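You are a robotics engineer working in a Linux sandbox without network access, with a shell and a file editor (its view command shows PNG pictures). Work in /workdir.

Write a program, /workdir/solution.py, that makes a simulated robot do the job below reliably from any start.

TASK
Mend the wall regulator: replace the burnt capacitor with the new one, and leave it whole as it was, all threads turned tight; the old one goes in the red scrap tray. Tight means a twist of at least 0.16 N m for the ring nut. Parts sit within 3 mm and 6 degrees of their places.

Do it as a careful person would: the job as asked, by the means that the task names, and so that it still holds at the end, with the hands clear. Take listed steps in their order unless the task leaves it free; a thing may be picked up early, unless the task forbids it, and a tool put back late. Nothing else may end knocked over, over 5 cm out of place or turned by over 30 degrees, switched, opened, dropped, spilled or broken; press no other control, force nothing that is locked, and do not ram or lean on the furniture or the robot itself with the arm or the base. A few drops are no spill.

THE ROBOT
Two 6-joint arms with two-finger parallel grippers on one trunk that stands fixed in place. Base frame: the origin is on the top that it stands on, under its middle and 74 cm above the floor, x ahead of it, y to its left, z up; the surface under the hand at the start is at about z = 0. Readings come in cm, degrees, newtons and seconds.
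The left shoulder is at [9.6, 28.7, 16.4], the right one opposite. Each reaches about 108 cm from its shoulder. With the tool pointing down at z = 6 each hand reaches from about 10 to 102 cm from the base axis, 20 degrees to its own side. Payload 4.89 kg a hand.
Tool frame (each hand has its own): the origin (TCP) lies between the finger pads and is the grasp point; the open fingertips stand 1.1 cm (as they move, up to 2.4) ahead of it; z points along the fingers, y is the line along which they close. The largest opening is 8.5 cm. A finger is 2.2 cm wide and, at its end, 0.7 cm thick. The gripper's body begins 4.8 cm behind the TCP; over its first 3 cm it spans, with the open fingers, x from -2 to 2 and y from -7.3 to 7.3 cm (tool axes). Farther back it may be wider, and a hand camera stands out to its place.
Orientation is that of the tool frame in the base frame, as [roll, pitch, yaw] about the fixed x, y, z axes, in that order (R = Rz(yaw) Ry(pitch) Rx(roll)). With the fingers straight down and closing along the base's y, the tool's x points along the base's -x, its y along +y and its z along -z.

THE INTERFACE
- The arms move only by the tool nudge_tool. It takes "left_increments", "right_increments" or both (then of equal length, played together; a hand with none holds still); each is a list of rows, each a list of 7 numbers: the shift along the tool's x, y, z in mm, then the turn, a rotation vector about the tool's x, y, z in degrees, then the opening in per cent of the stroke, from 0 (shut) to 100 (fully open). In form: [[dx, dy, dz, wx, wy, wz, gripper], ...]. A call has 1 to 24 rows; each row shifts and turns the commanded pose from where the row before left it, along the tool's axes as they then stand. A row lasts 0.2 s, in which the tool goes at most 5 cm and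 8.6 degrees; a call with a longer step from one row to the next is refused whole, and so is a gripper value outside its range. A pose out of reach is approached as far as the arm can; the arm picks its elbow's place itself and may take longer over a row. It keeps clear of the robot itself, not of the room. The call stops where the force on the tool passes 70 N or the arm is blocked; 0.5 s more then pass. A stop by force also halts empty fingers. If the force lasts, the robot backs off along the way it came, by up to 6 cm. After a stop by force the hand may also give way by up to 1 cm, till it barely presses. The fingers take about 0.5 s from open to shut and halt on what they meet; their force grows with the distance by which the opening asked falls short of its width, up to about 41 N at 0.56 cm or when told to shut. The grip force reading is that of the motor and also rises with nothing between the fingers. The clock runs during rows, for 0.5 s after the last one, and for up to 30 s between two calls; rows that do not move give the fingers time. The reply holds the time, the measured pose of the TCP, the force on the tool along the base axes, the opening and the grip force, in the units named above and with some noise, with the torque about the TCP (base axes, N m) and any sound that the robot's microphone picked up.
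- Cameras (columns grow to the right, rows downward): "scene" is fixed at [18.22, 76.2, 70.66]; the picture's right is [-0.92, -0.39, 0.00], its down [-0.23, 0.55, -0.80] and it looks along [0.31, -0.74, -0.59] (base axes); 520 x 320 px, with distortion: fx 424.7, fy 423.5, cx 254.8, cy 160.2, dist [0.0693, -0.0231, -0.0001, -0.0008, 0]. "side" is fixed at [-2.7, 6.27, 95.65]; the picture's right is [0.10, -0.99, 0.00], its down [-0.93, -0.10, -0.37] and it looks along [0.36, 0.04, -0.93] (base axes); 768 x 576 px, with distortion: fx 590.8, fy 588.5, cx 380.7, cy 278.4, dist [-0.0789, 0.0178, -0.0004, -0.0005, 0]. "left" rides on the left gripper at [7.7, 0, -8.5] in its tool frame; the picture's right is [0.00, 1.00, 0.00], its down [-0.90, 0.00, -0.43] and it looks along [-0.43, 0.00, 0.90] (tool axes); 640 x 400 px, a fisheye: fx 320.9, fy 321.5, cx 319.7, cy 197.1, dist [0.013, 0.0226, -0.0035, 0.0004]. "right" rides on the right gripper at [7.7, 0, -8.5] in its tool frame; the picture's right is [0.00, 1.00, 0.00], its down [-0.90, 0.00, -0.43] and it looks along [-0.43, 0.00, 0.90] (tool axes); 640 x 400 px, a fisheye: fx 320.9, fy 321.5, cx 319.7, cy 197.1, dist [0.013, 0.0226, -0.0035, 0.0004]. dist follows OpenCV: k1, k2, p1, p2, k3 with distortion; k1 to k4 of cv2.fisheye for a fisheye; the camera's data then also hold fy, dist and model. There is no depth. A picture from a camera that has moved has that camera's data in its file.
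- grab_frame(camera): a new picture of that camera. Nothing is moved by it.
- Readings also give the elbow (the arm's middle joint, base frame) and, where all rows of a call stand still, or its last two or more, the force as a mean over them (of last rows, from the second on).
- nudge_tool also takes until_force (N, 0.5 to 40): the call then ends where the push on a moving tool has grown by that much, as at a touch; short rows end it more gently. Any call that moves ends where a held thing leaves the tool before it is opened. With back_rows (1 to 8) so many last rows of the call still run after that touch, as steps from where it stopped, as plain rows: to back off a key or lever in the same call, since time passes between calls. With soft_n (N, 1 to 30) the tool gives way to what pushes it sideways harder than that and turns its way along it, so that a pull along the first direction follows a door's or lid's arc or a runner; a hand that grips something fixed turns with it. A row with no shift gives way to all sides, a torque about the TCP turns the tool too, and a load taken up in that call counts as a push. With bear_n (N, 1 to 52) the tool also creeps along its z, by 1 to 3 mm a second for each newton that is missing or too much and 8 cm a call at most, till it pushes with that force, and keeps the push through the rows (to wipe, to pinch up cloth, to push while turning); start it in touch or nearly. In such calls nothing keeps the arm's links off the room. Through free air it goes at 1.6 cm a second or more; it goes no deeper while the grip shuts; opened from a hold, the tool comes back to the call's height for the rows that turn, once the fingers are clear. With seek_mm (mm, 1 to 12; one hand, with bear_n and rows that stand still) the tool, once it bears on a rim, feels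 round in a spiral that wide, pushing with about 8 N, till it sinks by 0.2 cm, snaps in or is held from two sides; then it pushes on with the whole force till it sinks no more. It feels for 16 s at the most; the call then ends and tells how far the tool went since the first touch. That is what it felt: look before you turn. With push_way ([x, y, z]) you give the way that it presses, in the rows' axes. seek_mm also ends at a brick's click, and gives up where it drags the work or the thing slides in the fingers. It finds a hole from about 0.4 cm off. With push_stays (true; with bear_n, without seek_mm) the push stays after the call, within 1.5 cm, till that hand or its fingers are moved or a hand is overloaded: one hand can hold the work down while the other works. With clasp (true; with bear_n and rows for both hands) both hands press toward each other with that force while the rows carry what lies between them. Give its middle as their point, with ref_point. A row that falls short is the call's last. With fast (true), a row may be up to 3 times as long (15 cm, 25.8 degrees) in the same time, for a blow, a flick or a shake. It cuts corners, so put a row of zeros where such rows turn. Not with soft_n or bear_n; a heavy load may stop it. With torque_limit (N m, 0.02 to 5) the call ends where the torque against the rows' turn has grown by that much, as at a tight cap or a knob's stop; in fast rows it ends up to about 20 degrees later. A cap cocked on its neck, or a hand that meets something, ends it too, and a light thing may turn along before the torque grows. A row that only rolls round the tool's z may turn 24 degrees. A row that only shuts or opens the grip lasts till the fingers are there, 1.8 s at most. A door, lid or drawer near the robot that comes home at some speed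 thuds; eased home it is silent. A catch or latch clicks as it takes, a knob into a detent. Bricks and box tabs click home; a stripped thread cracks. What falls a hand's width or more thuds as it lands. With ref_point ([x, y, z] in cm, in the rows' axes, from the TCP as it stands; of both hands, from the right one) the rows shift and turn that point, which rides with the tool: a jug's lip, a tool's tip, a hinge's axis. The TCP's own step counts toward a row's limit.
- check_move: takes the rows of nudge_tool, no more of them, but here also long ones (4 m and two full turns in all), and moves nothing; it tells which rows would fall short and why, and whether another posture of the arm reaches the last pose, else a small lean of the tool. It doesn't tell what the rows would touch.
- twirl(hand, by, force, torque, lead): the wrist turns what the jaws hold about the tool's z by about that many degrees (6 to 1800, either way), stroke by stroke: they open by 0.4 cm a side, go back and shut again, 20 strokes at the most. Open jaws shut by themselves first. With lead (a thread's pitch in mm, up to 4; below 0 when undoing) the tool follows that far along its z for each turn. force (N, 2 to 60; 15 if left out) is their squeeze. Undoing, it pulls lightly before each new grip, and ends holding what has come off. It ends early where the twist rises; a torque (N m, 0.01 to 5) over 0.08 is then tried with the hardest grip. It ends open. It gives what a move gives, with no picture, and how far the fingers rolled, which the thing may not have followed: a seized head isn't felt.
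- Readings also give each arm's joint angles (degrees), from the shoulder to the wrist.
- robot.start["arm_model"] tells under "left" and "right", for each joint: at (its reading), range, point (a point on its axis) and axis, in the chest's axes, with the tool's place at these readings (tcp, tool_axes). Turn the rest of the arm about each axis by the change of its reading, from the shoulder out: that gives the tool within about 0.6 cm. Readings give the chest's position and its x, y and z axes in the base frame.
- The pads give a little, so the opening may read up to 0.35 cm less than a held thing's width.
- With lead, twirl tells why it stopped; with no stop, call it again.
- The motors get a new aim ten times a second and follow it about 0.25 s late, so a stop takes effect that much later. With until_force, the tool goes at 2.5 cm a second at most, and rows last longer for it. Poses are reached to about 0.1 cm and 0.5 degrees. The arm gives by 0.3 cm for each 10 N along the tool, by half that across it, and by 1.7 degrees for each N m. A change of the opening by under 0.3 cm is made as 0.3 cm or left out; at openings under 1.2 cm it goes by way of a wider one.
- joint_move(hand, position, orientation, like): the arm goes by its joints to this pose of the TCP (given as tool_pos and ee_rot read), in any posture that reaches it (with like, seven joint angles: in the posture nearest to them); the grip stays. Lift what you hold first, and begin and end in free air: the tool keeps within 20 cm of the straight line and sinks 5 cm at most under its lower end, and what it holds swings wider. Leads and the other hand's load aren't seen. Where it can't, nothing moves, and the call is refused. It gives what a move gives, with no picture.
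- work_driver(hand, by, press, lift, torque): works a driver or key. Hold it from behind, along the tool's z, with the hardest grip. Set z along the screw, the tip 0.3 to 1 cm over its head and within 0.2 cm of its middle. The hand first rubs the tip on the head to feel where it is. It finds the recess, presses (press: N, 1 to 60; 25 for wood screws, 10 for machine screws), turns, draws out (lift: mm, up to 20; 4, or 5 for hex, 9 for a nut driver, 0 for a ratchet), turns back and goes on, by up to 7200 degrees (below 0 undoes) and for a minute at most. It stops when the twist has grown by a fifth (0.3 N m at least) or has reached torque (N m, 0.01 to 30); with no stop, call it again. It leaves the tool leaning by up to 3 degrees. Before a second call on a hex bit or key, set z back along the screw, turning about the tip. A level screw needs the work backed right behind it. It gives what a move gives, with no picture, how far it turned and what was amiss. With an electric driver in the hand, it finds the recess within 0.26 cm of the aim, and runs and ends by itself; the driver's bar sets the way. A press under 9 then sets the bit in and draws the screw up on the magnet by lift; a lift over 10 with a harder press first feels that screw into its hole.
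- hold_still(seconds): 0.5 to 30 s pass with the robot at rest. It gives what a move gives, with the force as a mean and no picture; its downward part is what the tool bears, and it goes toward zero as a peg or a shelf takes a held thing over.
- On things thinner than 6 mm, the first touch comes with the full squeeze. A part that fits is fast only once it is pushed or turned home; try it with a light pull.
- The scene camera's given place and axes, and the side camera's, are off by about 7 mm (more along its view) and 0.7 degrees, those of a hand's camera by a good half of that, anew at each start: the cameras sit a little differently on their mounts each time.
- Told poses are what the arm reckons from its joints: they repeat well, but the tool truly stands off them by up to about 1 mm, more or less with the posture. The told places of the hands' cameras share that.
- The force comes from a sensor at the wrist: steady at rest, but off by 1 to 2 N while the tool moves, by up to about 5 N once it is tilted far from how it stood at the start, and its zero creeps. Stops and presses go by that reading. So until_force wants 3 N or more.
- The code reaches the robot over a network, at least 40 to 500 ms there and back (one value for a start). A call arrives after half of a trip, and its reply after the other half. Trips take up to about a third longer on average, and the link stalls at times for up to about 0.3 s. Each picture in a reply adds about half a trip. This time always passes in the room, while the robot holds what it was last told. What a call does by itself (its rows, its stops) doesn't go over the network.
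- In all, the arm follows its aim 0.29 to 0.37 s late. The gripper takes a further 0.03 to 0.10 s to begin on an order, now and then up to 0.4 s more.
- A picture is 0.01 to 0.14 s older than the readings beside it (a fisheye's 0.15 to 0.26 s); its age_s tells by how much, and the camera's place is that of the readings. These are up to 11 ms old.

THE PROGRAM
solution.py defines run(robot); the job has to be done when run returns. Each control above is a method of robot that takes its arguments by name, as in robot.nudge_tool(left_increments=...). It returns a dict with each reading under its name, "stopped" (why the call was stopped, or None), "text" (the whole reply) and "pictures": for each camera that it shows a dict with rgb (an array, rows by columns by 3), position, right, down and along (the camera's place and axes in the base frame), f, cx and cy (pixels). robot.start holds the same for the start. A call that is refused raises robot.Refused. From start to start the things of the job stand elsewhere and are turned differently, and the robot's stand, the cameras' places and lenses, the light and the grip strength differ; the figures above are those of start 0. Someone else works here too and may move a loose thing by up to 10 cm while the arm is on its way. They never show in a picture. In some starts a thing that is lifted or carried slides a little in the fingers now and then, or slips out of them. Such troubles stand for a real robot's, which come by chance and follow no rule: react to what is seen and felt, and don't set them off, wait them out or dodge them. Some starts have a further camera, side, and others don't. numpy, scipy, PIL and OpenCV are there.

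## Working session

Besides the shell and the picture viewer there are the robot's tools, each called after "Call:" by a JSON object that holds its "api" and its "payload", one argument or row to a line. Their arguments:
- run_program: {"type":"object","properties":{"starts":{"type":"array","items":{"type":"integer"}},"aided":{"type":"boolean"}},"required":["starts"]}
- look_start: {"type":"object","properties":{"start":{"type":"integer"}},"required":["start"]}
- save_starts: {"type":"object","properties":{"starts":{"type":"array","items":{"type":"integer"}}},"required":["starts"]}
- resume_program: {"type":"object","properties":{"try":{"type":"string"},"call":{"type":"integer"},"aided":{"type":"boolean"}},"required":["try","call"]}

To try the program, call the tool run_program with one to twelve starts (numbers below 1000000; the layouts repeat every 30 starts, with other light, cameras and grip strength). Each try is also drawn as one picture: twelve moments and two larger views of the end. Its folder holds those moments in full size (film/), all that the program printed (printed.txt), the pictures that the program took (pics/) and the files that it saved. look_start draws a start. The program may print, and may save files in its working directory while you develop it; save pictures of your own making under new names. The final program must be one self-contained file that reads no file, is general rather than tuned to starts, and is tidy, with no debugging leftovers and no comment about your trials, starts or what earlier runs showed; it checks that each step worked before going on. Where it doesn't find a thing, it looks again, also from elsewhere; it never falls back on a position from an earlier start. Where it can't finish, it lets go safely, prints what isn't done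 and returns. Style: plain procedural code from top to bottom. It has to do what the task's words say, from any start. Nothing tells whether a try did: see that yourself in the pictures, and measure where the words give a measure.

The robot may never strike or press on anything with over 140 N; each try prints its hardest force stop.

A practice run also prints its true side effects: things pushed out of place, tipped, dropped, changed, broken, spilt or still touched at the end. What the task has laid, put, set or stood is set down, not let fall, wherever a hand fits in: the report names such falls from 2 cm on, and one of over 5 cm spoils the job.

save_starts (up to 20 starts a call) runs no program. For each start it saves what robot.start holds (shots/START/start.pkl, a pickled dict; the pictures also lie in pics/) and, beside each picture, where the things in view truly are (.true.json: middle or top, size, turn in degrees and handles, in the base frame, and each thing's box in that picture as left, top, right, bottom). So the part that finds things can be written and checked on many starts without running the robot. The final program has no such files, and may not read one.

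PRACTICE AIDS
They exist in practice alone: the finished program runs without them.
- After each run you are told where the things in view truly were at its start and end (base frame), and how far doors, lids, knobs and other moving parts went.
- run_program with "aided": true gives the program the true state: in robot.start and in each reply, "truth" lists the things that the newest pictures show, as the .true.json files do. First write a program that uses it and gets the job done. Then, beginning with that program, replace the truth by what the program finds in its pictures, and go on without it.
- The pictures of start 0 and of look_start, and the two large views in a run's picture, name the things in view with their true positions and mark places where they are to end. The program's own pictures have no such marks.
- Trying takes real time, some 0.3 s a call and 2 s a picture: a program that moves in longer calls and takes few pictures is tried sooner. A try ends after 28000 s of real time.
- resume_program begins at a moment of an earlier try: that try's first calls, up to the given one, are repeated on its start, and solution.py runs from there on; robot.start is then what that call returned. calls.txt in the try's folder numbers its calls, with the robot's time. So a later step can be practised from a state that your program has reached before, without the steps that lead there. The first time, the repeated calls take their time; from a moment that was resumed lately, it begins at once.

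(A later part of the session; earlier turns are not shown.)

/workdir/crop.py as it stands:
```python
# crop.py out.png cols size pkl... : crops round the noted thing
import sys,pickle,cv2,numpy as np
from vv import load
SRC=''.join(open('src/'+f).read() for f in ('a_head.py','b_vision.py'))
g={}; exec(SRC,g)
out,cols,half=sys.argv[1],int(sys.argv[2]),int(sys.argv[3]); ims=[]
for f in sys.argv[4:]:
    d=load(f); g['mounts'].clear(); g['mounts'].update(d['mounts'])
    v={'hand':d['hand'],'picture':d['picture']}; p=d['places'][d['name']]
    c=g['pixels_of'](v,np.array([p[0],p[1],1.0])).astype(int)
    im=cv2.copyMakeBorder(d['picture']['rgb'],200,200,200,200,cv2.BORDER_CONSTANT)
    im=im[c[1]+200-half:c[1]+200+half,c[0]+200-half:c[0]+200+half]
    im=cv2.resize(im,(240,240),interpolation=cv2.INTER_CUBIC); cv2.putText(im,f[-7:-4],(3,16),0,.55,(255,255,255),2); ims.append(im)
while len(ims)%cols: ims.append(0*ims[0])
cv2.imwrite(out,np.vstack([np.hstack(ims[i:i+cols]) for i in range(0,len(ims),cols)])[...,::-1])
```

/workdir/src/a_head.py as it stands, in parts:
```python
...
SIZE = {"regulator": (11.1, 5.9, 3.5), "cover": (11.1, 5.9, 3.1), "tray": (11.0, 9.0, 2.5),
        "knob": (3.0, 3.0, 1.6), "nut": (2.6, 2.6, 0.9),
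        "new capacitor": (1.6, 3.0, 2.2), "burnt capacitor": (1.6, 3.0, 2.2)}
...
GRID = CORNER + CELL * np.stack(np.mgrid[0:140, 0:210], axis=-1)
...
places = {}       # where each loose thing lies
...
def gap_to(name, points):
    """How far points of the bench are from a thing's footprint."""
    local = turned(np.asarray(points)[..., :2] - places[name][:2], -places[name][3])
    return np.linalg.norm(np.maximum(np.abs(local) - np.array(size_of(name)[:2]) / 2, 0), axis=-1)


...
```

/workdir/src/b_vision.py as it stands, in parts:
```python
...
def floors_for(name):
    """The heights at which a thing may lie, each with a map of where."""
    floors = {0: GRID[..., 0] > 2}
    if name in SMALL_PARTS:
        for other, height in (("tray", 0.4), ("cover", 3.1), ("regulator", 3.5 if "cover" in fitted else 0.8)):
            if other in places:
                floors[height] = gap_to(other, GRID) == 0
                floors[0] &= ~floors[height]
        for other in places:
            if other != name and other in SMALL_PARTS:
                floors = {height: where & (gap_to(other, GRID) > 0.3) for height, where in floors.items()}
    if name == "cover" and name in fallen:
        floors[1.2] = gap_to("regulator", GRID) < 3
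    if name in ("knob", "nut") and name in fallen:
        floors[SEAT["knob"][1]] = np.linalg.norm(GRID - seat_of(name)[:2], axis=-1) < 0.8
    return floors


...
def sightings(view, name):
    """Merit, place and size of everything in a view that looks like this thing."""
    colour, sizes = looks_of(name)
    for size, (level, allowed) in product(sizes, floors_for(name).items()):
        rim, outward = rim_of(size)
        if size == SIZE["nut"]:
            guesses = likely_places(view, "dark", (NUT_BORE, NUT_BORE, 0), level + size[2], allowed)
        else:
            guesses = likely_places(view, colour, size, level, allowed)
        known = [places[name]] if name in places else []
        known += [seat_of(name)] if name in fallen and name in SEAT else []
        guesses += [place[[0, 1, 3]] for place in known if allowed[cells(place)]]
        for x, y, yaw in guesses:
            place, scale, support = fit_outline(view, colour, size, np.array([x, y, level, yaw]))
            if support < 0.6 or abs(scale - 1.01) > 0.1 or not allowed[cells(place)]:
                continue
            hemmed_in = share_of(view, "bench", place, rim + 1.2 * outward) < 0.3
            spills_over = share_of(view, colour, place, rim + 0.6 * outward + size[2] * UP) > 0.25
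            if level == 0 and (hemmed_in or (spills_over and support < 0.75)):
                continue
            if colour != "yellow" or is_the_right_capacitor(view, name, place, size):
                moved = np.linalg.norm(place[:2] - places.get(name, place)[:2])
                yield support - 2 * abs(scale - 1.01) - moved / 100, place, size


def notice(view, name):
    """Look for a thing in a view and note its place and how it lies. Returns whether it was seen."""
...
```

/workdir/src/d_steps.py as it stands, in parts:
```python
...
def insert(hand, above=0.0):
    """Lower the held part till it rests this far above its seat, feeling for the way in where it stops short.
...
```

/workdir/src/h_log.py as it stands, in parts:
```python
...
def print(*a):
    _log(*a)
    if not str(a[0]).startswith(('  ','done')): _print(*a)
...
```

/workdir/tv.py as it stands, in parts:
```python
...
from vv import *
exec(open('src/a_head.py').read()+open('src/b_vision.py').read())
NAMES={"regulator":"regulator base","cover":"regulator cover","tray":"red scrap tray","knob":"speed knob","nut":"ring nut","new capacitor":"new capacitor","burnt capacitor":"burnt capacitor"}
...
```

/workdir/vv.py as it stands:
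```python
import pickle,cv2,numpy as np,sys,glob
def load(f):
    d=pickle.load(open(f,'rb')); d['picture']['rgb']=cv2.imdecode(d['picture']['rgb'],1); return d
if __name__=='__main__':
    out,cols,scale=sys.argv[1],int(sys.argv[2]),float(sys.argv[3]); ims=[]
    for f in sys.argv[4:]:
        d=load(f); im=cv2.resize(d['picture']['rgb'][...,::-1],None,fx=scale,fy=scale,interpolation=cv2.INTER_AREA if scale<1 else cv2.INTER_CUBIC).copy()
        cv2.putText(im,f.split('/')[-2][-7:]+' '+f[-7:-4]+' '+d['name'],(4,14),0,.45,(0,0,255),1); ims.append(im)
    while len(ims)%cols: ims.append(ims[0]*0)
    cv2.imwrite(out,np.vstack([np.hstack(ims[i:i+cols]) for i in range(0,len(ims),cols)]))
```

View /workdir/v/t.png

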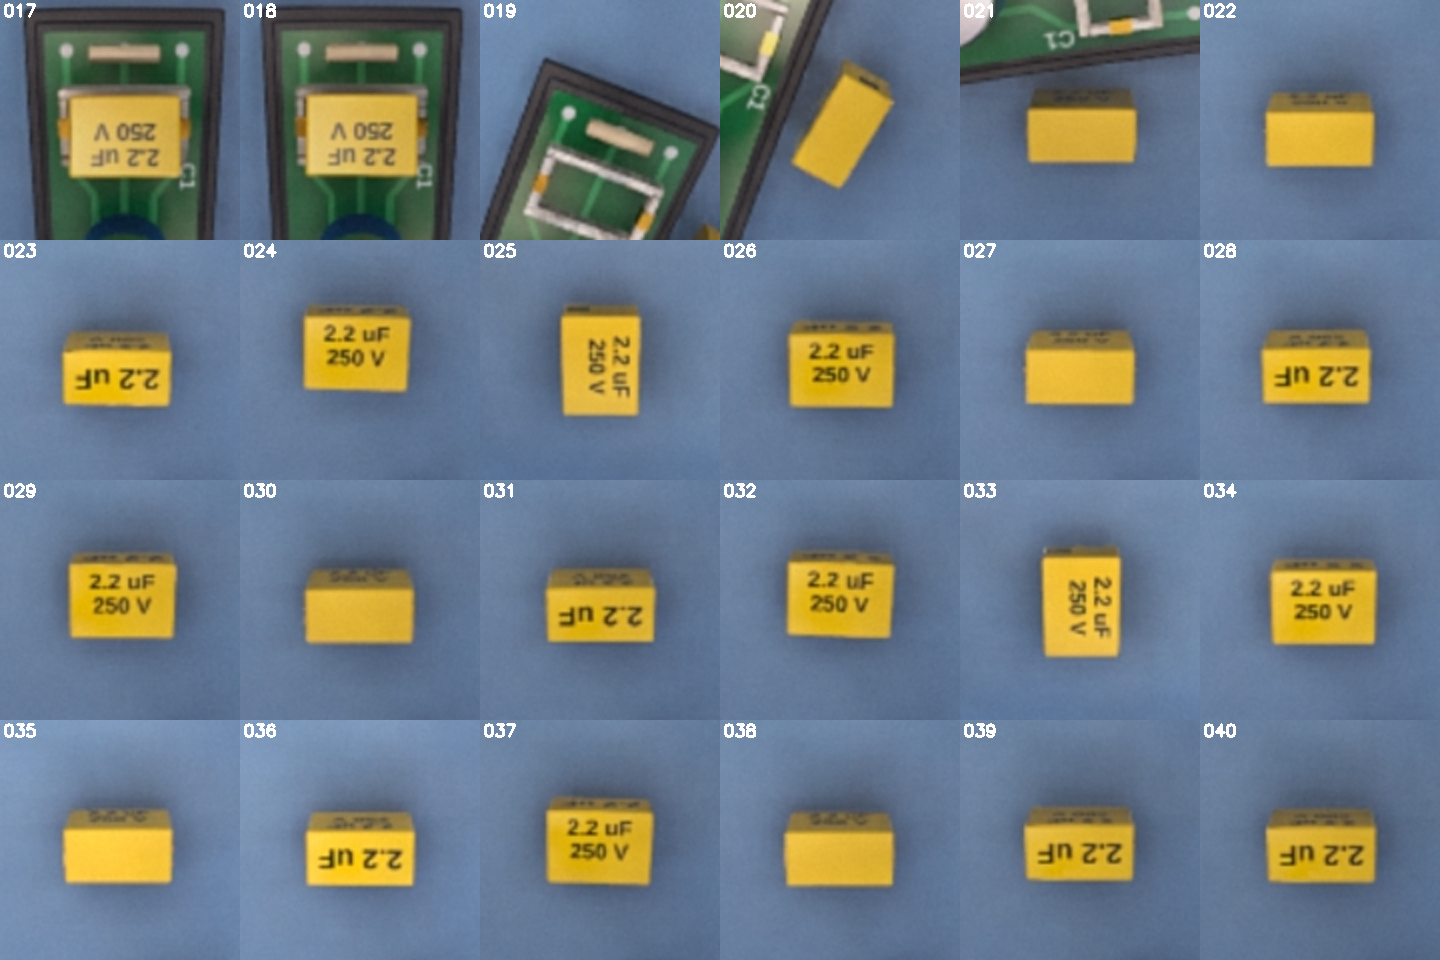

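```bash
cd /workdir && cat > tc.py <<'E'
# tc.py pkl... : the competing fits for a capacitor that may lie on a side
import sys,pickle,cv2,numpy as np
from vv import load
SRC=''.join(open('src/'+f).read() for f in ('a_head.py','b_vision.py'))
g={}; exec(SRC,g)
def setup(d):
    for k in('mounts','places','lying'): g[k].clear(); g[k].update(d[k])
    for k in('fitted','fallen'): g[k].clear(); g[k].update(d[k])
    return {'hand':d['hand'],'picture':d['picture'],**g['read_colours'](d['picture']['rgb'])}
if __name__=='__main__':
  for f in sys.argv[1:]:
    d=load(f)
    if 'capacitor' not in d['name'] or not (d['name'] in d['fallen'] or d['name'] in d['lying']): continue
    v=setup(d); best={}
    for m,p,s in g['sightings'](v,d['name']):
        if m>best.get(s,(-9,))[0]: best[s]=(m,p)
    out=[]
    for s,(m,p) in sorted(best.items(),key=lambda e:-e[1][0]):
        rim,o=g['rim_of'](s); L=g['sample'](v['yellow'][1],g['pixels_on'](v,p,rim-0.15*o+s[2]*g['UP']),0.0)
        out.append(f"{s} z{p[2]} m{m:.2f} dim{np.mean(L<0.85*np.percentile(L,75)):.2f}")
    t=d['truth'].get(d['name'])
    print(f[5:-4],d['name'][:3],' | '.join(out),('T',t.get('tilt'),t.get('foot_top_z')) if t else '')
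E
python tc.py runs/052_start133/view0{17..40}.pkl; python tc.py $(ls runs/0[34]*/view*.pkl) | cut -c1-190 | head -90
```

```text
052_start133/view017 new (2.2, 3.0, 1.6) z0.8 m0.91 dim0.00 | (2.2, 1.6, 3.0) z0.8 m0.80 dim0.05 | (1.6, 3.0, 2.2) z0.8 m0.62 dim0.14 
052_start133/view018 new (2.2, 3.0, 1.6) z0.8 m0.98 dim0.00 | (2.2, 1.6, 3.0) z0.8 m0.79 dim0.05 | (1.6, 3.0, 2.2) z0.8 m0.63 dim0.14 
052_start133/view019 new (1.6, 3.0, 2.2) z0.0 m0.91 dim0.00 | (2.2, 1.6, 3.0) z0.0 m0.59 dim0.00 
052_start133/view020 new (1.6, 3.0, 2.2) z0.0 m0.96 dim0.00 | (2.2, 3.0, 1.6) z0.0 m0.72 dim0.41 | (2.2, 1.6, 3.0) z0.0 m0.64 dim0.00 
052_start133/view021 new (1.6, 3.0, 2.2) z0.0 m0.96 dim0.00 | (2.2, 3.0, 1.6) z0.0 m0.60 dim0.41 | (2.2, 1.6, 3.0) z0.0 m0.60 dim0.03 
052_start133/view022 new (1.6, 3.0, 2.2) z0.0 m0.96 dim0.00 | (2.2, 3.0, 1.6) z0.0 m0.93 dim0.39 | (2.2, 1.6, 3.0) z0.0 m0.63 dim0.03 
052_start133/view023 new (2.2, 3.0, 1.6) z0.0 m0.98 dim0.39 | (1.6, 3.0, 2.2) z0.0 m0.97 dim0.00 | (2.2, 1.6, 3.0) z0.0 m0.74 dim0.03 
052_start133/view024 new (2.2, 3.0, 1.6) z0.0 m0.96 dim0.00 | (1.6, 3.0, 2.2) z0.0 m0.66 dim0.02 
052_start133/view025 new (2.2, 3.0, 1.6) z0.0 m0.97 dim0.00 | (1.6, 3.0, 2.2) z0.0 m0.64 dim0.00 | (2.2, 1.6, 3.0) z0.0 m0.62 dim0.05 
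052_start133/view026 new (2.2, 3.0, 1.6) z0.0 m0.97 dim0.00 | (2.2, 1.6, 3.0) z0.0 m0.67 dim0.08 | (1.6, 3.0, 2.2) z0.0 m0.64 dim0.02 
052_start133/view027 new (1.6, 3.0, 2.2) z0.0 m0.97 dim0.00 | (2.2, 3.0, 1.6) z0.0 m0.93 dim0.36 | (2.2, 1.6, 3.0) z0.0 m0.62 dim0.03 
052_start133/view028 new (2.2, 3.0, 1.6) z0.0 m0.97 dim0.36 | (1.6, 3.0, 2.2) z0.0 m0.96 dim0.00 | (2.2, 1.6, 3.0) z0.0 m0.76 dim0.03 
052_start133/view029 new (2.2, 3.0, 1.6) z0.0 m0.97 dim0.00 | (1.6, 3.0, 2.2) z0.0 m0.67 dim0.00 
052_start133/view030 new (1.6, 3.0, 2.2) z0.0 m0.96 dim0.00 | (2.2, 3.0, 1.6) z0.0 m0.93 dim0.39 | (2.2, 1.6, 3.0) z0.0 m0.60 dim0.00 
052_start133/view031 new (2.2, 3.0, 1.6) z0.0 m0.98 dim0.36 | (1.6, 3.0, 2.2) z0.0 m0.96 dim0.00 | (2.2, 1.6, 3.0) z0.0 m0.76 dim0.08 
052_start133/view032 new (2.2, 3.0, 1.6) z0.0 m0.96 dim0.00 | (1.6, 3.0, 2.2) z0.0 m0.61 dim0.10 
052_start133/view033 new (2.2, 3.0, 1.6) z0.0 m0.97 dim0.00 | (2.2, 1.6, 3.0) z0.0 m0.65 dim0.11 | (1.6, 3.0, 2.2) z0.0 m0.64 dim0.02 
052_start133/view034 new (2.2, 3.0, 1.6) z0.0 m0.97 dim0.00 | (2.2, 1.6, 3.0) z0.0 m0.67 dim0.11 | (1.6, 3.0, 2.2) z0.0 m0.61 dim0.07 
052_start133/view035 new (1.6, 3.0, 2.2) z0.0 m0.96 dim0.00 | (2.2, 3.0, 1.6) z0.0 m0.93 dim0.39 | (2.2, 1.6, 3.0) z0.0 m0.61 dim0.03 
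052_start133/view036 new (2.2, 3.0, 1.6) z0.0 m0.98 dim0.36 | (1.6, 3.0, 2.2) z0.0 m0.96 dim0.00 | (2.2, 1.6, 3.0) z0.0 m0.76 dim0.03 
052_start133/view037 new (2.2, 3.0, 1.6) z0.0 m0.97 dim0.00 | (1.6, 3.0, 2.2) z0.0 m0.66 dim0.00 
052_start133/view038 new (1.6, 3.0, 2.2) z0.0 m0.97 dim0.00 | (2.2, 3.0, 1.6) z0.0 m0.93 dim0.39 | (2.2, 1.6, 3.0) z0.0 m0.61 dim0.00 
052_start133/view039 new (1.6, 3.0, 2.2) z0.0 m0.97 dim0.00 | (2.2, 3.0, 1.6) z0.0 m0.92 dim0.36 | (2.2, 1.6, 3.0) z0.0 m0.77 dim0.05 
052_start133/view040 new (1.6, 3.0, 2.2) z0.0 m0.97 dim0.00 | (2.2, 3.0, 1.6) z0.0 m0.95 dim0.36 | (2.2, 1.6, 3.0) z0.0 m0.77 dim0.05 
032_start60/view032 bur (2.2, 3.0, 1.6) z0.0 m0.94 dim0.30 | (1.6, 3.0, 2.2) z0.0 m0.61 dim0.31 | (2.2, 1.6, 3.0) z0.0 m0.53 dim0.39 ('T', 90, [0.0, 1.6])
032_start60/view033 bur (2.2, 3.0, 1.6) z0.0 m0.99 dim0.34 | (1.6, 3.0, 2.2) z0.0 m0.66 dim0.40 | (2.2, 1.6, 3.0) z0.0 m0.63 dim0.42 ('T', 90, [0.0, 1.6])
032_start60/view034 bur (2.2, 3.0, 1.6) z0.0 m0.99 dim0.36 | (1.6, 3.0, 2.2) z0.0 m0.69 dim0.29 ('T', 90, [0.0, 1.6])
032_start60/view035 bur (2.2, 3.0, 1.6) z0.0 m0.99 dim0.32 | (1.6, 3.0, 2.2) z0.0 m0.66 dim0.36 | (2.2, 1.6, 3.0) z0.0 m0.64 dim0.45 ('T', 90, [0.0, 1.6])
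032_start60/view036 bur (2.2, 3.0, 1.6) z0.4 m0.98 dim0.32 | (1.6, 3.0, 2.2) z0.0 m0.90 dim0.00 | (2.2, 1.6, 3.0) z0.0 m0.75 dim0.03 ('T', 90, [0.4, 2.0])
032_start60/view040 new (2.2, 3.0, 1.6) z0.0 m0.92 dim0.02 | (1.6, 3.0, 2.2) z0.0 m0.70 dim0.05 ('T', 90, [0.0, 1.6])
032_start60/view041 new (2.2, 3.0, 1.6) z0.0 m0.94 dim0.00 | (1.6, 3.0, 2.2) z0.0 m0.69 dim0.00 | (2.2, 1.6, 3.0) z0.0 m0.64 dim0.08 ('T', 90, [0.0, 1.6])
032_start60/view042 new (2.2, 3.0, 1.6) z0.0 m0.97 dim0.00 | (2.2, 1.6, 3.0) z0.0 m0.64 dim0.08 | (1.6, 3.0, 2.2) z0.0 m0.62 dim0.00 ('T', 90, [0.0, 1.6])
032_start60/view043 new (2.2, 3.0, 1.6) z0.0 m0.96 dim0.00 | (1.6, 3.0, 2.2) z0.0 m0.63 dim0.07 | (2.2, 1.6, 3.0) z0.0 m0.63 dim0.11 ('T', 90, [0.0, 1.6])
032_start60/view044 new (1.6, 3.0, 2.2) z0.0 m0.99 dim0.00 | (2.2, 3.0, 1.6) z0.0 m0.91 dim0.36 | (2.2, 1.6, 3.0) z0.0 m0.65 dim0.00 ('T', 180, [0.0, 2.2])
032_start60/view045 new (1.6, 3.0, 2.2) z0.0 m1.00 dim0.00 | (2.2, 3.0, 1.6) z0.0 m0.94 dim0.36 | (2.2, 1.6, 3.0) z0.0 m0.80 dim0.05 ('T', 0, [0.0, 2.2])
034_start60/view026 bur (2.2, 3.0, 1.6) z0.4 m0.98 dim0.32 | (2.2, 1.6, 3.0) z0.4 m0.64 dim0.42 | (1.6, 3.0, 2.2) z0.4 m0.64 dim0.33 ('T', 90, [0.4, 2.0])
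036_start60/view037 bur (2.2, 3.0, 1.6) z0.4 m0.98 dim0.30 | (1.6, 3.0, 2.2) z0.4 m0.64 dim0.36 | (2.2, 1.6, 3.0) z0.4 m0.60 dim0.42 ('T', 90, [0.4, 2.0])
049_start92/view003 bur (1.6, 3.0, 2.2) z0.8 m0.74 dim0.40 | (2.2, 1.6, 3.0) z0.8 m0.66 dim0.42 ('T', 0, [0.8, 3.0])
049_start92/view006 bur (2.2, 3.0, 1.6) z0.8 m0.80 dim0.64 | (1.6, 3.0, 2.2) z0.8 m0.78 dim0.50 | (2.2, 1.6, 3.0) z0.8 m0.64 dim0.58 ('T', 0, [1.4, 3.6])
049_start92/view007 bur (1.6, 3.0, 2.2) z0.8 m0.76 dim0.50 | (2.2, 3.0, 1.6) z0.8 m0.61 dim0.57 ('T', 0, [1.4, 3.6])
049_start92/view009 bur (2.2, 3.0, 1.6) z0.8 m0.58 dim0.41 ('T', 29, [0.8, 3.7])
049_start92/view010 bur (2.2, 3.0, 1.6) z0.8 m0.76 dim0.48 | (1.6, 3.0, 2.2) z0.8 m0.63 dim0.50 | (2.2, 1.6, 3.0) z0.8 m0.61 dim0.58 ('T', 29, [0.8, 3.7])
049_start92/view011 bur (2.2, 3.0, 1.6) z0.8 m0.54 dim0.61 ('T', 29, [0.8, 3.7])
049_start92/view012 bur (1.6, 3.0, 2.2) z0.8 m0.84 dim0.48 | (2.2, 3.0, 1.6) z0.8 m0.65 dim0.52 ('T', 29, [0.8, 3.7])
049_start92/view016 new (1.6, 3.0, 2.2) z0.8 m0.95 dim0.00 | (2.2, 1.6, 3.0) z0.8 m0.75 dim0.08 ('T', 0, [0.8, 3.0])
049_start92/view017 new (1.6, 3.0, 2.2) z0.8 m0.96 dim0.00 | (2.2, 3.0, 1.6) z0.8 m0.75 dim0.25 | (2.2, 1.6, 3.0) z0.8 m0.74 dim0.03 ('T', 0, [0.8, 3.0])
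049_start92/view018 new (1.6, 3.0, 2.2) z0.0 m0.99 dim0.00 | (2.2, 3.0, 1.6) z0.0 m0.84 dim0.36 ('T', 0, [0.0, 2.2])
```

```bash
cd /workdir && python - <<'E'
p='src/b_vision.py'; s=open(p).read()
old='''                moved = np.linalg.norm(place[:2] - places.get(name, place)[:2])
                yield support - 2 * abs(scale - 1.01) - moved / 100, place, size
'''
new='''                moved = np.linalg.norm(place[:2] - places.get(name, place)[:2])
                # Top and side of an upright capacitor together pass for the top of a toppled one.
                doubt = 0.12 * (colour == "yellow" and size != SIZE[name])
                yield support - 2 * abs(scale - 1.01) - moved / 100 - doubt, place, size
'''
assert old in s
s=s.replace(old,new)
s=s.replace("floors = {height: where & (gap_to(other, GRID) > 0.3) for","floors = {height: where & (gap_to(other, GRID) > 0.6) for")
open(p,'w').write(s)
E
python tc.py runs/052_start133/view0{17..40}.pkl | cut -c1-110; python tc.py $(ls runs/0[34]*/view*.pkl) | cut -c1-190 | head -90
```

```text
052_start133/view017 new (2.2, 3.0, 1.6) z0.8 m0.79 dim0.00 | (2.2, 1.6, 3.0) z0.8 m0.68 dim0.05 | (1.6, 3.0, 
052_start133/view018 new (2.2, 3.0, 1.6) z0.8 m0.86 dim0.00 | (2.2, 1.6, 3.0) z0.8 m0.67 dim0.05 | (1.6, 3.0, 
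052_start133/view019 new (1.6, 3.0, 2.2) z0.0 m0.91 dim0.00 | (2.2, 1.6, 3.0) z0.0 m0.47 dim0.00 
052_start133/view020 new (1.6, 3.0, 2.2) z0.0 m0.96 dim0.00 | (2.2, 3.0, 1.6) z0.0 m0.60 dim0.41 | (2.2, 1.6, 
052_start133/view021 new (1.6, 3.0, 2.2) z0.0 m0.96 dim0.00 | (2.2, 3.0, 1.6) z0.0 m0.48 dim0.41 | (2.2, 1.6, 
052_start133/view022 new (1.6, 3.0, 2.2) z0.0 m0.96 dim0.00 | (2.2, 3.0, 1.6) z0.0 m0.81 dim0.39 | (2.2, 1.6, 
052_start133/view023 new (1.6, 3.0, 2.2) z0.0 m0.97 dim0.00 | (2.2, 3.0, 1.6) z0.0 m0.86 dim0.39 | (2.2, 1.6, 
052_start133/view024 new (2.2, 3.0, 1.6) z0.0 m0.84 dim0.00 | (1.6, 3.0, 2.2) z0.0 m0.66 dim0.02 
052_start133/view025 new (2.2, 3.0, 1.6) z0.0 m0.85 dim0.00 | (1.6, 3.0, 2.2) z0.0 m0.64 dim0.00 | (2.2, 1.6, 
052_start133/view026 new (2.2, 3.0, 1.6) z0.0 m0.85 dim0.00 | (1.6, 3.0, 2.2) z0.0 m0.64 dim0.02 | (2.2, 1.6, 
052_start133/view027 new (1.6, 3.0, 2.2) z0.0 m0.97 dim0.00 | (2.2, 3.0, 1.6) z0.0 m0.81 dim0.36 | (2.2, 1.6, 
052_start133/view028 new (1.6, 3.0, 2.2) z0.0 m0.96 dim0.00 | (2.2, 3.0, 1.6) z0.0 m0.85 dim0.36 | (2.2, 1.6, 
052_start133/view029 new (2.2, 3.0, 1.6) z0.0 m0.85 dim0.00 | (1.6, 3.0, 2.2) z0.0 m0.67 dim0.00 
052_start133/view030 new (1.6, 3.0, 2.2) z0.0 m0.96 dim0.00 | (2.2, 3.0, 1.6) z0.0 m0.81 dim0.39 | (2.2, 1.6, 
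052_start133/view031 new (1.6, 3.0, 2.2) z0.0 m0.96 dim0.00 | (2.2, 3.0, 1.6) z0.0 m0.86 dim0.36 | (2.2, 1.6, 
052_start133/view032 new (2.2, 3.0, 1.6) z0.0 m0.84 dim0.00 | (1.6, 3.0, 2.2) z0.0 m0.61 dim0.10 
052_start133/view033 new (2.2, 3.0, 1.6) z0.0 m0.85 dim0.00 | (1.6, 3.0, 2.2) z0.0 m0.64 dim0.02 | (2.2, 1.6, 
052_start133/view034 new (2.2, 3.0, 1.6) z0.0 m0.85 dim0.00 | (1.6, 3.0, 2.2) z0.0 m0.61 dim0.07 | (2.2, 1.6, 
052_start133/view035 new (1.6, 3.0, 2.2) z0.0 m0.96 dim0.00 | (2.2, 3.0, 1.6) z0.0 m0.81 dim0.39 | (2.2, 1.6, 
052_start133/view036 new (1.6, 3.0, 2.2) z0.0 m0.96 dim0.00 | (2.2, 3.0, 1.6) z0.0 m0.86 dim0.36 | (2.2, 1.6, 
052_start133/view037 new (2.2, 3.0, 1.6) z0.0 m0.85 dim0.00 | (1.6, 3.0, 2.2) z0.0 m0.66 dim0.00 
052_start133/view038 new (1.6, 3.0, 2.2) z0.0 m0.97 dim0.00 | (2.2, 3.0, 1.6) z0.0 m0.81 dim0.39 | (2.2, 1.6, 
052_start133/view039 new (1.6, 3.0, 2.2) z0.0 m0.97 dim0.00 | (2.2, 3.0, 1.6) z0.0 m0.80 dim0.36 | (2.2, 1.6, 
052_start133/view040 new (1.6, 3.0, 2.2) z0.0 m0.97 dim0.00 | (2.2, 3.0, 1.6) z0.0 m0.83 dim0.36 | (2.2, 1.6, 
032_start60/view032 bur (2.2, 3.0, 1.6) z0.0 m0.82 dim0.30 | (1.6, 3.0, 2.2) z0.0 m0.61 dim0.31 | (2.2, 1.6, 3.0) z0.0 m0.41 dim0.39 ('T', 90, [0.0, 1.6])
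032_start60/view033 bur (2.2, 3.0, 1.6) z0.0 m0.87 dim0.34 | (1.6, 3.0, 2.2) z0.0 m0.66 dim0.40 | (2.2, 1.6, 3.0) z0.0 m0.51 dim0.42 ('T', 90, [0.0, 1.6])
032_start60/view034 bur (2.2, 3.0, 1.6) z0.0 m0.87 dim0.36 | (1.6, 3.0, 2.2) z0.0 m0.69 dim0.29 ('T', 90, [0.0, 1.6])
032_start60/view035 bur (2.2, 3.0, 1.6) z0.0 m0.87 dim0.32 | (1.6, 3.0, 2.2) z0.0 m0.66 dim0.36 | (2.2, 1.6, 3.0) z0.0 m0.52 dim0.45 ('T', 90, [0.0, 1.6])
032_start60/view036 bur (1.6, 3.0, 2.2) z0.0 m0.90 dim0.00 | (2.2, 3.0, 1.6) z0.4 m0.86 dim0.32 | (2.2, 1.6, 3.0) z0.0 m0.63 dim0.03 ('T', 90, [0.4, 2.0])
032_start60/view040 new (2.2, 3.0, 1.6) z0.0 m0.80 dim0.02 | (1.6, 3.0, 2.2) z0.0 m0.70 dim0.05 ('T', 90, [0.0, 1.6])
032_start60/view041 new (2.2, 3.0, 1.6) z0.0 m0.82 dim0.00 | (1.6, 3.0, 2.2) z0.0 m0.69 dim0.00 | (2.2, 1.6, 3.0) z0.0 m0.52 dim0.08 ('T', 90, [0.0, 1.6])
032_start60/view042 new (2.2, 3.0, 1.6) z0.0 m0.85 dim0.00 | (1.6, 3.0, 2.2) z0.0 m0.62 dim0.00 | (2.2, 1.6, 3.0) z0.0 m0.52 dim0.08 ('T', 90, [0.0, 1.6])
032_start60/view043 new (2.2, 3.0, 1.6) z0.0 m0.84 dim0.00 | (1.6, 3.0, 2.2) z0.0 m0.63 dim0.07 | (2.2, 1.6, 3.0) z0.0 m0.51 dim0.11 ('T', 90, [0.0, 1.6])
032_start60/view044 new (1.6, 3.0, 2.2) z0.0 m0.99 dim0.00 | (2.2, 3.0, 1.6) z0.0 m0.79 dim0.36 | (2.2, 1.6, 3.0) z0.0 m0.53 dim0.00 ('T', 180, [0.0, 2.2])
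032_start60/view045 new (1.6, 3.0, 2.2) z0.0 m1.00 dim0.00 | (2.2, 3.0, 1.6) z0.0 m0.82 dim0.36 | (2.2, 1.6, 3.0) z0.0 m0.68 dim0.05 ('T', 0, [0.0, 2.2])
034_start60/view026 bur (2.2, 3.0, 1.6) z0.4 m0.86 dim0.32 | (1.6, 3.0, 2.2) z0.4 m0.64 dim0.33 | (2.2, 1.6, 3.0) z0.4 m0.52 dim0.42 ('T', 90, [0.4, 2.0])
036_start60/view037 bur (2.2, 3.0, 1.6) z0.4 m0.86 dim0.30 | (1.6, 3.0, 2.2) z0.4 m0.64 dim0.36 | (2.2, 1.6, 3.0) z0.4 m0.48 dim0.42 ('T', 90, [0.4, 2.0])
049_start92/view003 bur (1.6, 3.0, 2.2) z0.8 m0.74 dim0.40 | (2.2, 1.6, 3.0) z0.8 m0.54 dim0.42 ('T', 0, [0.8, 3.0])
049_start92/view006 bur (1.6, 3.0, 2.2) z0.8 m0.78 dim0.50 | (2.2, 3.0, 1.6) z0.8 m0.68 dim0.64 | (2.2, 1.6, 3.0) z0.8 m0.52 dim0.58 ('T', 0, [1.4, 3.6])
049_start92/view007 bur (1.6, 3.0, 2.2) z0.8 m0.76 dim0.50 | (2.2, 3.0, 1.6) z0.8 m0.49 dim0.57 ('T', 0, [1.4, 3.6])
049_start92/view009 bur (2.2, 3.0, 1.6) z0.8 m0.46 dim0.41 ('T', 29, [0.8, 3.7])
049_start92/view010 bur (2.2, 3.0, 1.6) z0.8 m0.64 dim0.48 | (1.6, 3.0, 2.2) z0.8 m0.63 dim0.50 | (2.2, 1.6, 3.0) z0.8 m0.49 dim0.58 ('T', 29, [0.8, 3.7])
049_start92/view011 bur (2.2, 3.0, 1.6) z0.8 m0.42 dim0.61 ('T', 29, [0.8, 3.7])
049_start92/view012 bur (1.6, 3.0, 2.2) z0.8 m0.84 dim0.48 | (2.2, 3.0, 1.6) z0.8 m0.53 dim0.52 ('T', 29, [0.8, 3.7])
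049_start92/view016 new (1.6, 3.0, 2.2) z0.8 m0.95 dim0.00 | (2.2, 1.6, 3.0) z0.8 m0.63 dim0.08 ('T', 0, [0.8, 3.0])
049_start92/view017 new (1.6, 3.0, 2.2) z0.8 m0.96 dim0.00 | (2.2, 3.0, 1.6) z0.8 m0.63 dim0.25 | (2.2, 1.6, 3.0) z0.8 m0.62 dim0.03 ('T', 0, [0.8, 3.0])
049_start92/view018 new (1.6, 3.0, 2.2) z0.0 m0.99 dim0.00 | (2.2, 3.0, 1.6) z0.0 m0.72 dim0.36 ('T', 0, [0.0, 2.2])
```

```bash
cd /workdir && python - <<'E'
from tc import *
d=load('runs/032_start60/view036.pkl'); v=setup(d)
print({k:p.round(1) for k,p in d['places'].items()}, d['fitted'], {k:t.get('centre') for k,t in d['truth'].items()})
for m,p,s in g['sightings'](v,d['name']): print(round(m,2),p.round(1),s)
E
```

```text
{'regulator': array([  27. ,   13. ,    0. , -133.7]), 'tray': array([ 26. , -12.1,   0. ,  90. ]), 'new capacitor': array([  30.2,   -1.2,    0. , -117.3]), 'knob': array([  18.5,    5.5,    0. , -134. ]), 'nut': array([  15.5,   13. ,    0. , -133.8]), 'cover': array([  15.5,   -5. ,    0. , -133.7]), 'burnt capacitor': array([ 26. , -12.1,   0.4,  90.1])} set() {'regulator base': [27.1, 13.0, 2.8], 'new capacitor': [34.3, -9.4, 1.1], 'regulator cover': [15.2, -5.3, 1.6], 'ring nut': [15.6, 13.0, 0.5], 'speed knob': [18.5, 5.5, 0.8], 'burnt capacitor': [26.0, -12.1, 1.2], 'red scrap tray': None, 'scrap tray': [26.0, -12.0, 1.3], 'regulator leaflet': [53.6, 6.0, 13.3]}
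0.9 [34.4 -9.5  0.  59.6] (1.6, 3.0, 2.2)
0.64 [ 25.8 -11.8   0.4  90.6] (1.6, 3.0, 2.2)
0.64 [ 25.8 -11.8   0.4  90.6] (1.6, 3.0, 2.2)
0.42 [35.  -9.1  0.  60.7] (2.2, 3.0, 1.6)
0.86 [ 26.  -12.1   0.4  90.2] (2.2, 3.0, 1.6)
0.86 [ 26.  -12.1   0.4  90.2] (2.2, 3.0, 1.6)
0.63 [ 34.   -9.8   0.  149.3] (2.2, 1.6, 3.0)
0.47 [ 26.2 -12.2   0.4  90.3] (2.2, 1.6, 3.0)
```

```bash
cd /workdir && python crop.py v/t.png 6 60 runs/032_start60/view03{2,3,4,5,6}.pkl runs/034_start60/view026.pkl runs/036_start60/view037.pkl runs/049_start92/view0{03,06,09,12,16}.pkl && cat > /tmp/soot.py <<'E'
import sys; sys.path.insert(0,'/workdir')
from tc import *
for f in sys.argv[1:]:
    d=load(f)
    if 'capacitor' not in d['name']: continue
    v=setup(d); best={}
    for m,p,s in g['sightings'](v,d['name']):
        if m>best.get(s,(-9,))[0]: best[s]=(m,p)
    out=[]
    for s,(m,p) in sorted(best.items(),key=lambda e:-e[1][0])[:2]:
        c=g['share_of'](v,'yellow',p,g['rim_of']((0.7,0.7))[0]+[0,0,s[2]])
        pts=np.stack(np.meshgrid(np.linspace(-.42,.42,15)*s[0],np.linspace(-.42,.42,15)*s[1],[s[2]]),-1).reshape(-1,3)
        out.append(f"{s} m{m:.2f} mid{c:.2f} face{g['share_of'](v,'yellow',p,pts):.2f}")
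    print(f[5:-4],d['name'][:3],' | '.join(out))
E
python /tmp/soot.py runs/032_start60/view0{32,33,34,35,36,40,41,44,45}.pkl runs/034_start60/view026.pkl runs/036_start60/view037.pkl runs/049_start92/view0{03,06,09,12,16}.pkl runs/052_start133/view0{14,16,17,19,23,24,25,27}.pkl
```

```text
032_start60/view032 bur (2.2, 3.0, 1.6) m0.82 mid0.00 face0.41 | (1.6, 3.0, 2.2) m0.61 mid0.02 face0.47
032_start60/view033 bur (2.2, 3.0, 1.6) m0.87 mid0.00 face0.45 | (1.6, 3.0, 2.2) m0.66 mid0.10 face0.50
032_start60/view034 bur (2.2, 3.0, 1.6) m0.87 mid0.00 face0.50 | (1.6, 3.0, 2.2) m0.69 mid0.11 face0.53
032_start60/view035 bur (2.2, 3.0, 1.6) m0.87 mid0.00 face0.45 | (1.6, 3.0, 2.2) m0.66 mid0.08 face0.50
032_start60/view036 bur (1.6, 3.0, 2.2) m0.90 mid0.94 face0.97 | (2.2, 3.0, 1.6) m0.86 mid0.00 face0.44
032_start60/view040 new (2.2, 3.0, 1.6) m0.80 mid0.92 face0.96 | (1.6, 3.0, 2.2) m0.70 mid0.91 face0.97
032_start60/view041 new (2.2, 3.0, 1.6) m0.82 mid0.93 face0.95 | (1.6, 3.0, 2.2) m0.69 mid0.85 face0.94
032_start60/view044 new (1.6, 3.0, 2.2) m0.99 mid1.00 face1.00 | (2.2, 3.0, 1.6) m0.79 mid1.00 face0.94
032_start60/view045 new (1.6, 3.0, 2.2) m1.00 mid0.93 face0.97 | (2.2, 3.0, 1.6) m0.82 mid0.97 face0.92
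034_start60/view026 bur (2.2, 3.0, 1.6) m0.86 mid0.00 face0.41 | (1.6, 3.0, 2.2) m0.64 mid0.05 face0.46
036_start60/view037 bur (2.2, 3.0, 1.6) m0.86 mid0.00 face0.41 | (1.6, 3.0, 2.2) m0.64 mid0.05 face0.47
049_start92/view003 bur (1.6, 3.0, 2.2) m0.74 mid0.00 face0.43 | (2.2, 1.6, 3.0) m0.54 mid0.31 face0.53
049_start92/view006 bur (1.6, 3.0, 2.2) m0.78 mid0.00 face0.37 | (2.2, 3.0, 1.6) m0.68 mid0.03 face0.38
049_start92/view009 bur (2.2, 3.0, 1.6) m0.46 mid0.00 face0.16
049_start92/view012 bur (1.6, 3.0, 2.2) m0.84 mid0.00 face0.37 | (2.2, 3.0, 1.6) m0.53 mid0.02 face0.43
049_start92/view016 new (1.6, 3.0, 2.2) m0.95 mid0.85 face0.94 | (2.2, 1.6, 3.0) m0.63 mid0.98 face0.95
052_start133/view014 bur (1.6, 3.0, 2.2) m0.99 mid0.00 face0.43
052_start133/view016 new (1.6, 3.0, 2.2) m0.96 mid0.88 face0.96
052_start133/view017 new (2.2, 3.0, 1.6) m0.79 mid0.96 face0.99 | (2.2, 1.6, 3.0) m0.68 mid1.00 face1.00
052_start133/view019 new (1.6, 3.0, 2.2) m0.91 mid1.00 face1.00 | (2.2, 1.6, 3.0) m0.47 mid1.00 face1.00
052_start133/view023 new (1.6, 3.0, 2.2) m0.97 mid0.88 face0.95 | (2.2, 3.0, 1.6) m0.86 mid0.86 face0.86
052_start133/view024 new (2.2, 3.0, 1.6) m0.84 mid0.91 face0.97 | (1.6, 3.0, 2.2) m0.66 mid0.93 face0.97
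052_start133/view025 new (2.2, 3.0, 1.6) m0.85 mid0.92 face0.96 | (1.6, 3.0, 2.2) m0.64 mid0.93 face0.97
052_start133/view027 new (1.6, 3.0, 2.2) m0.97 mid1.00 face1.00 | (2.2, 3.0, 1.6) m0.81 mid1.00 face0.91
```

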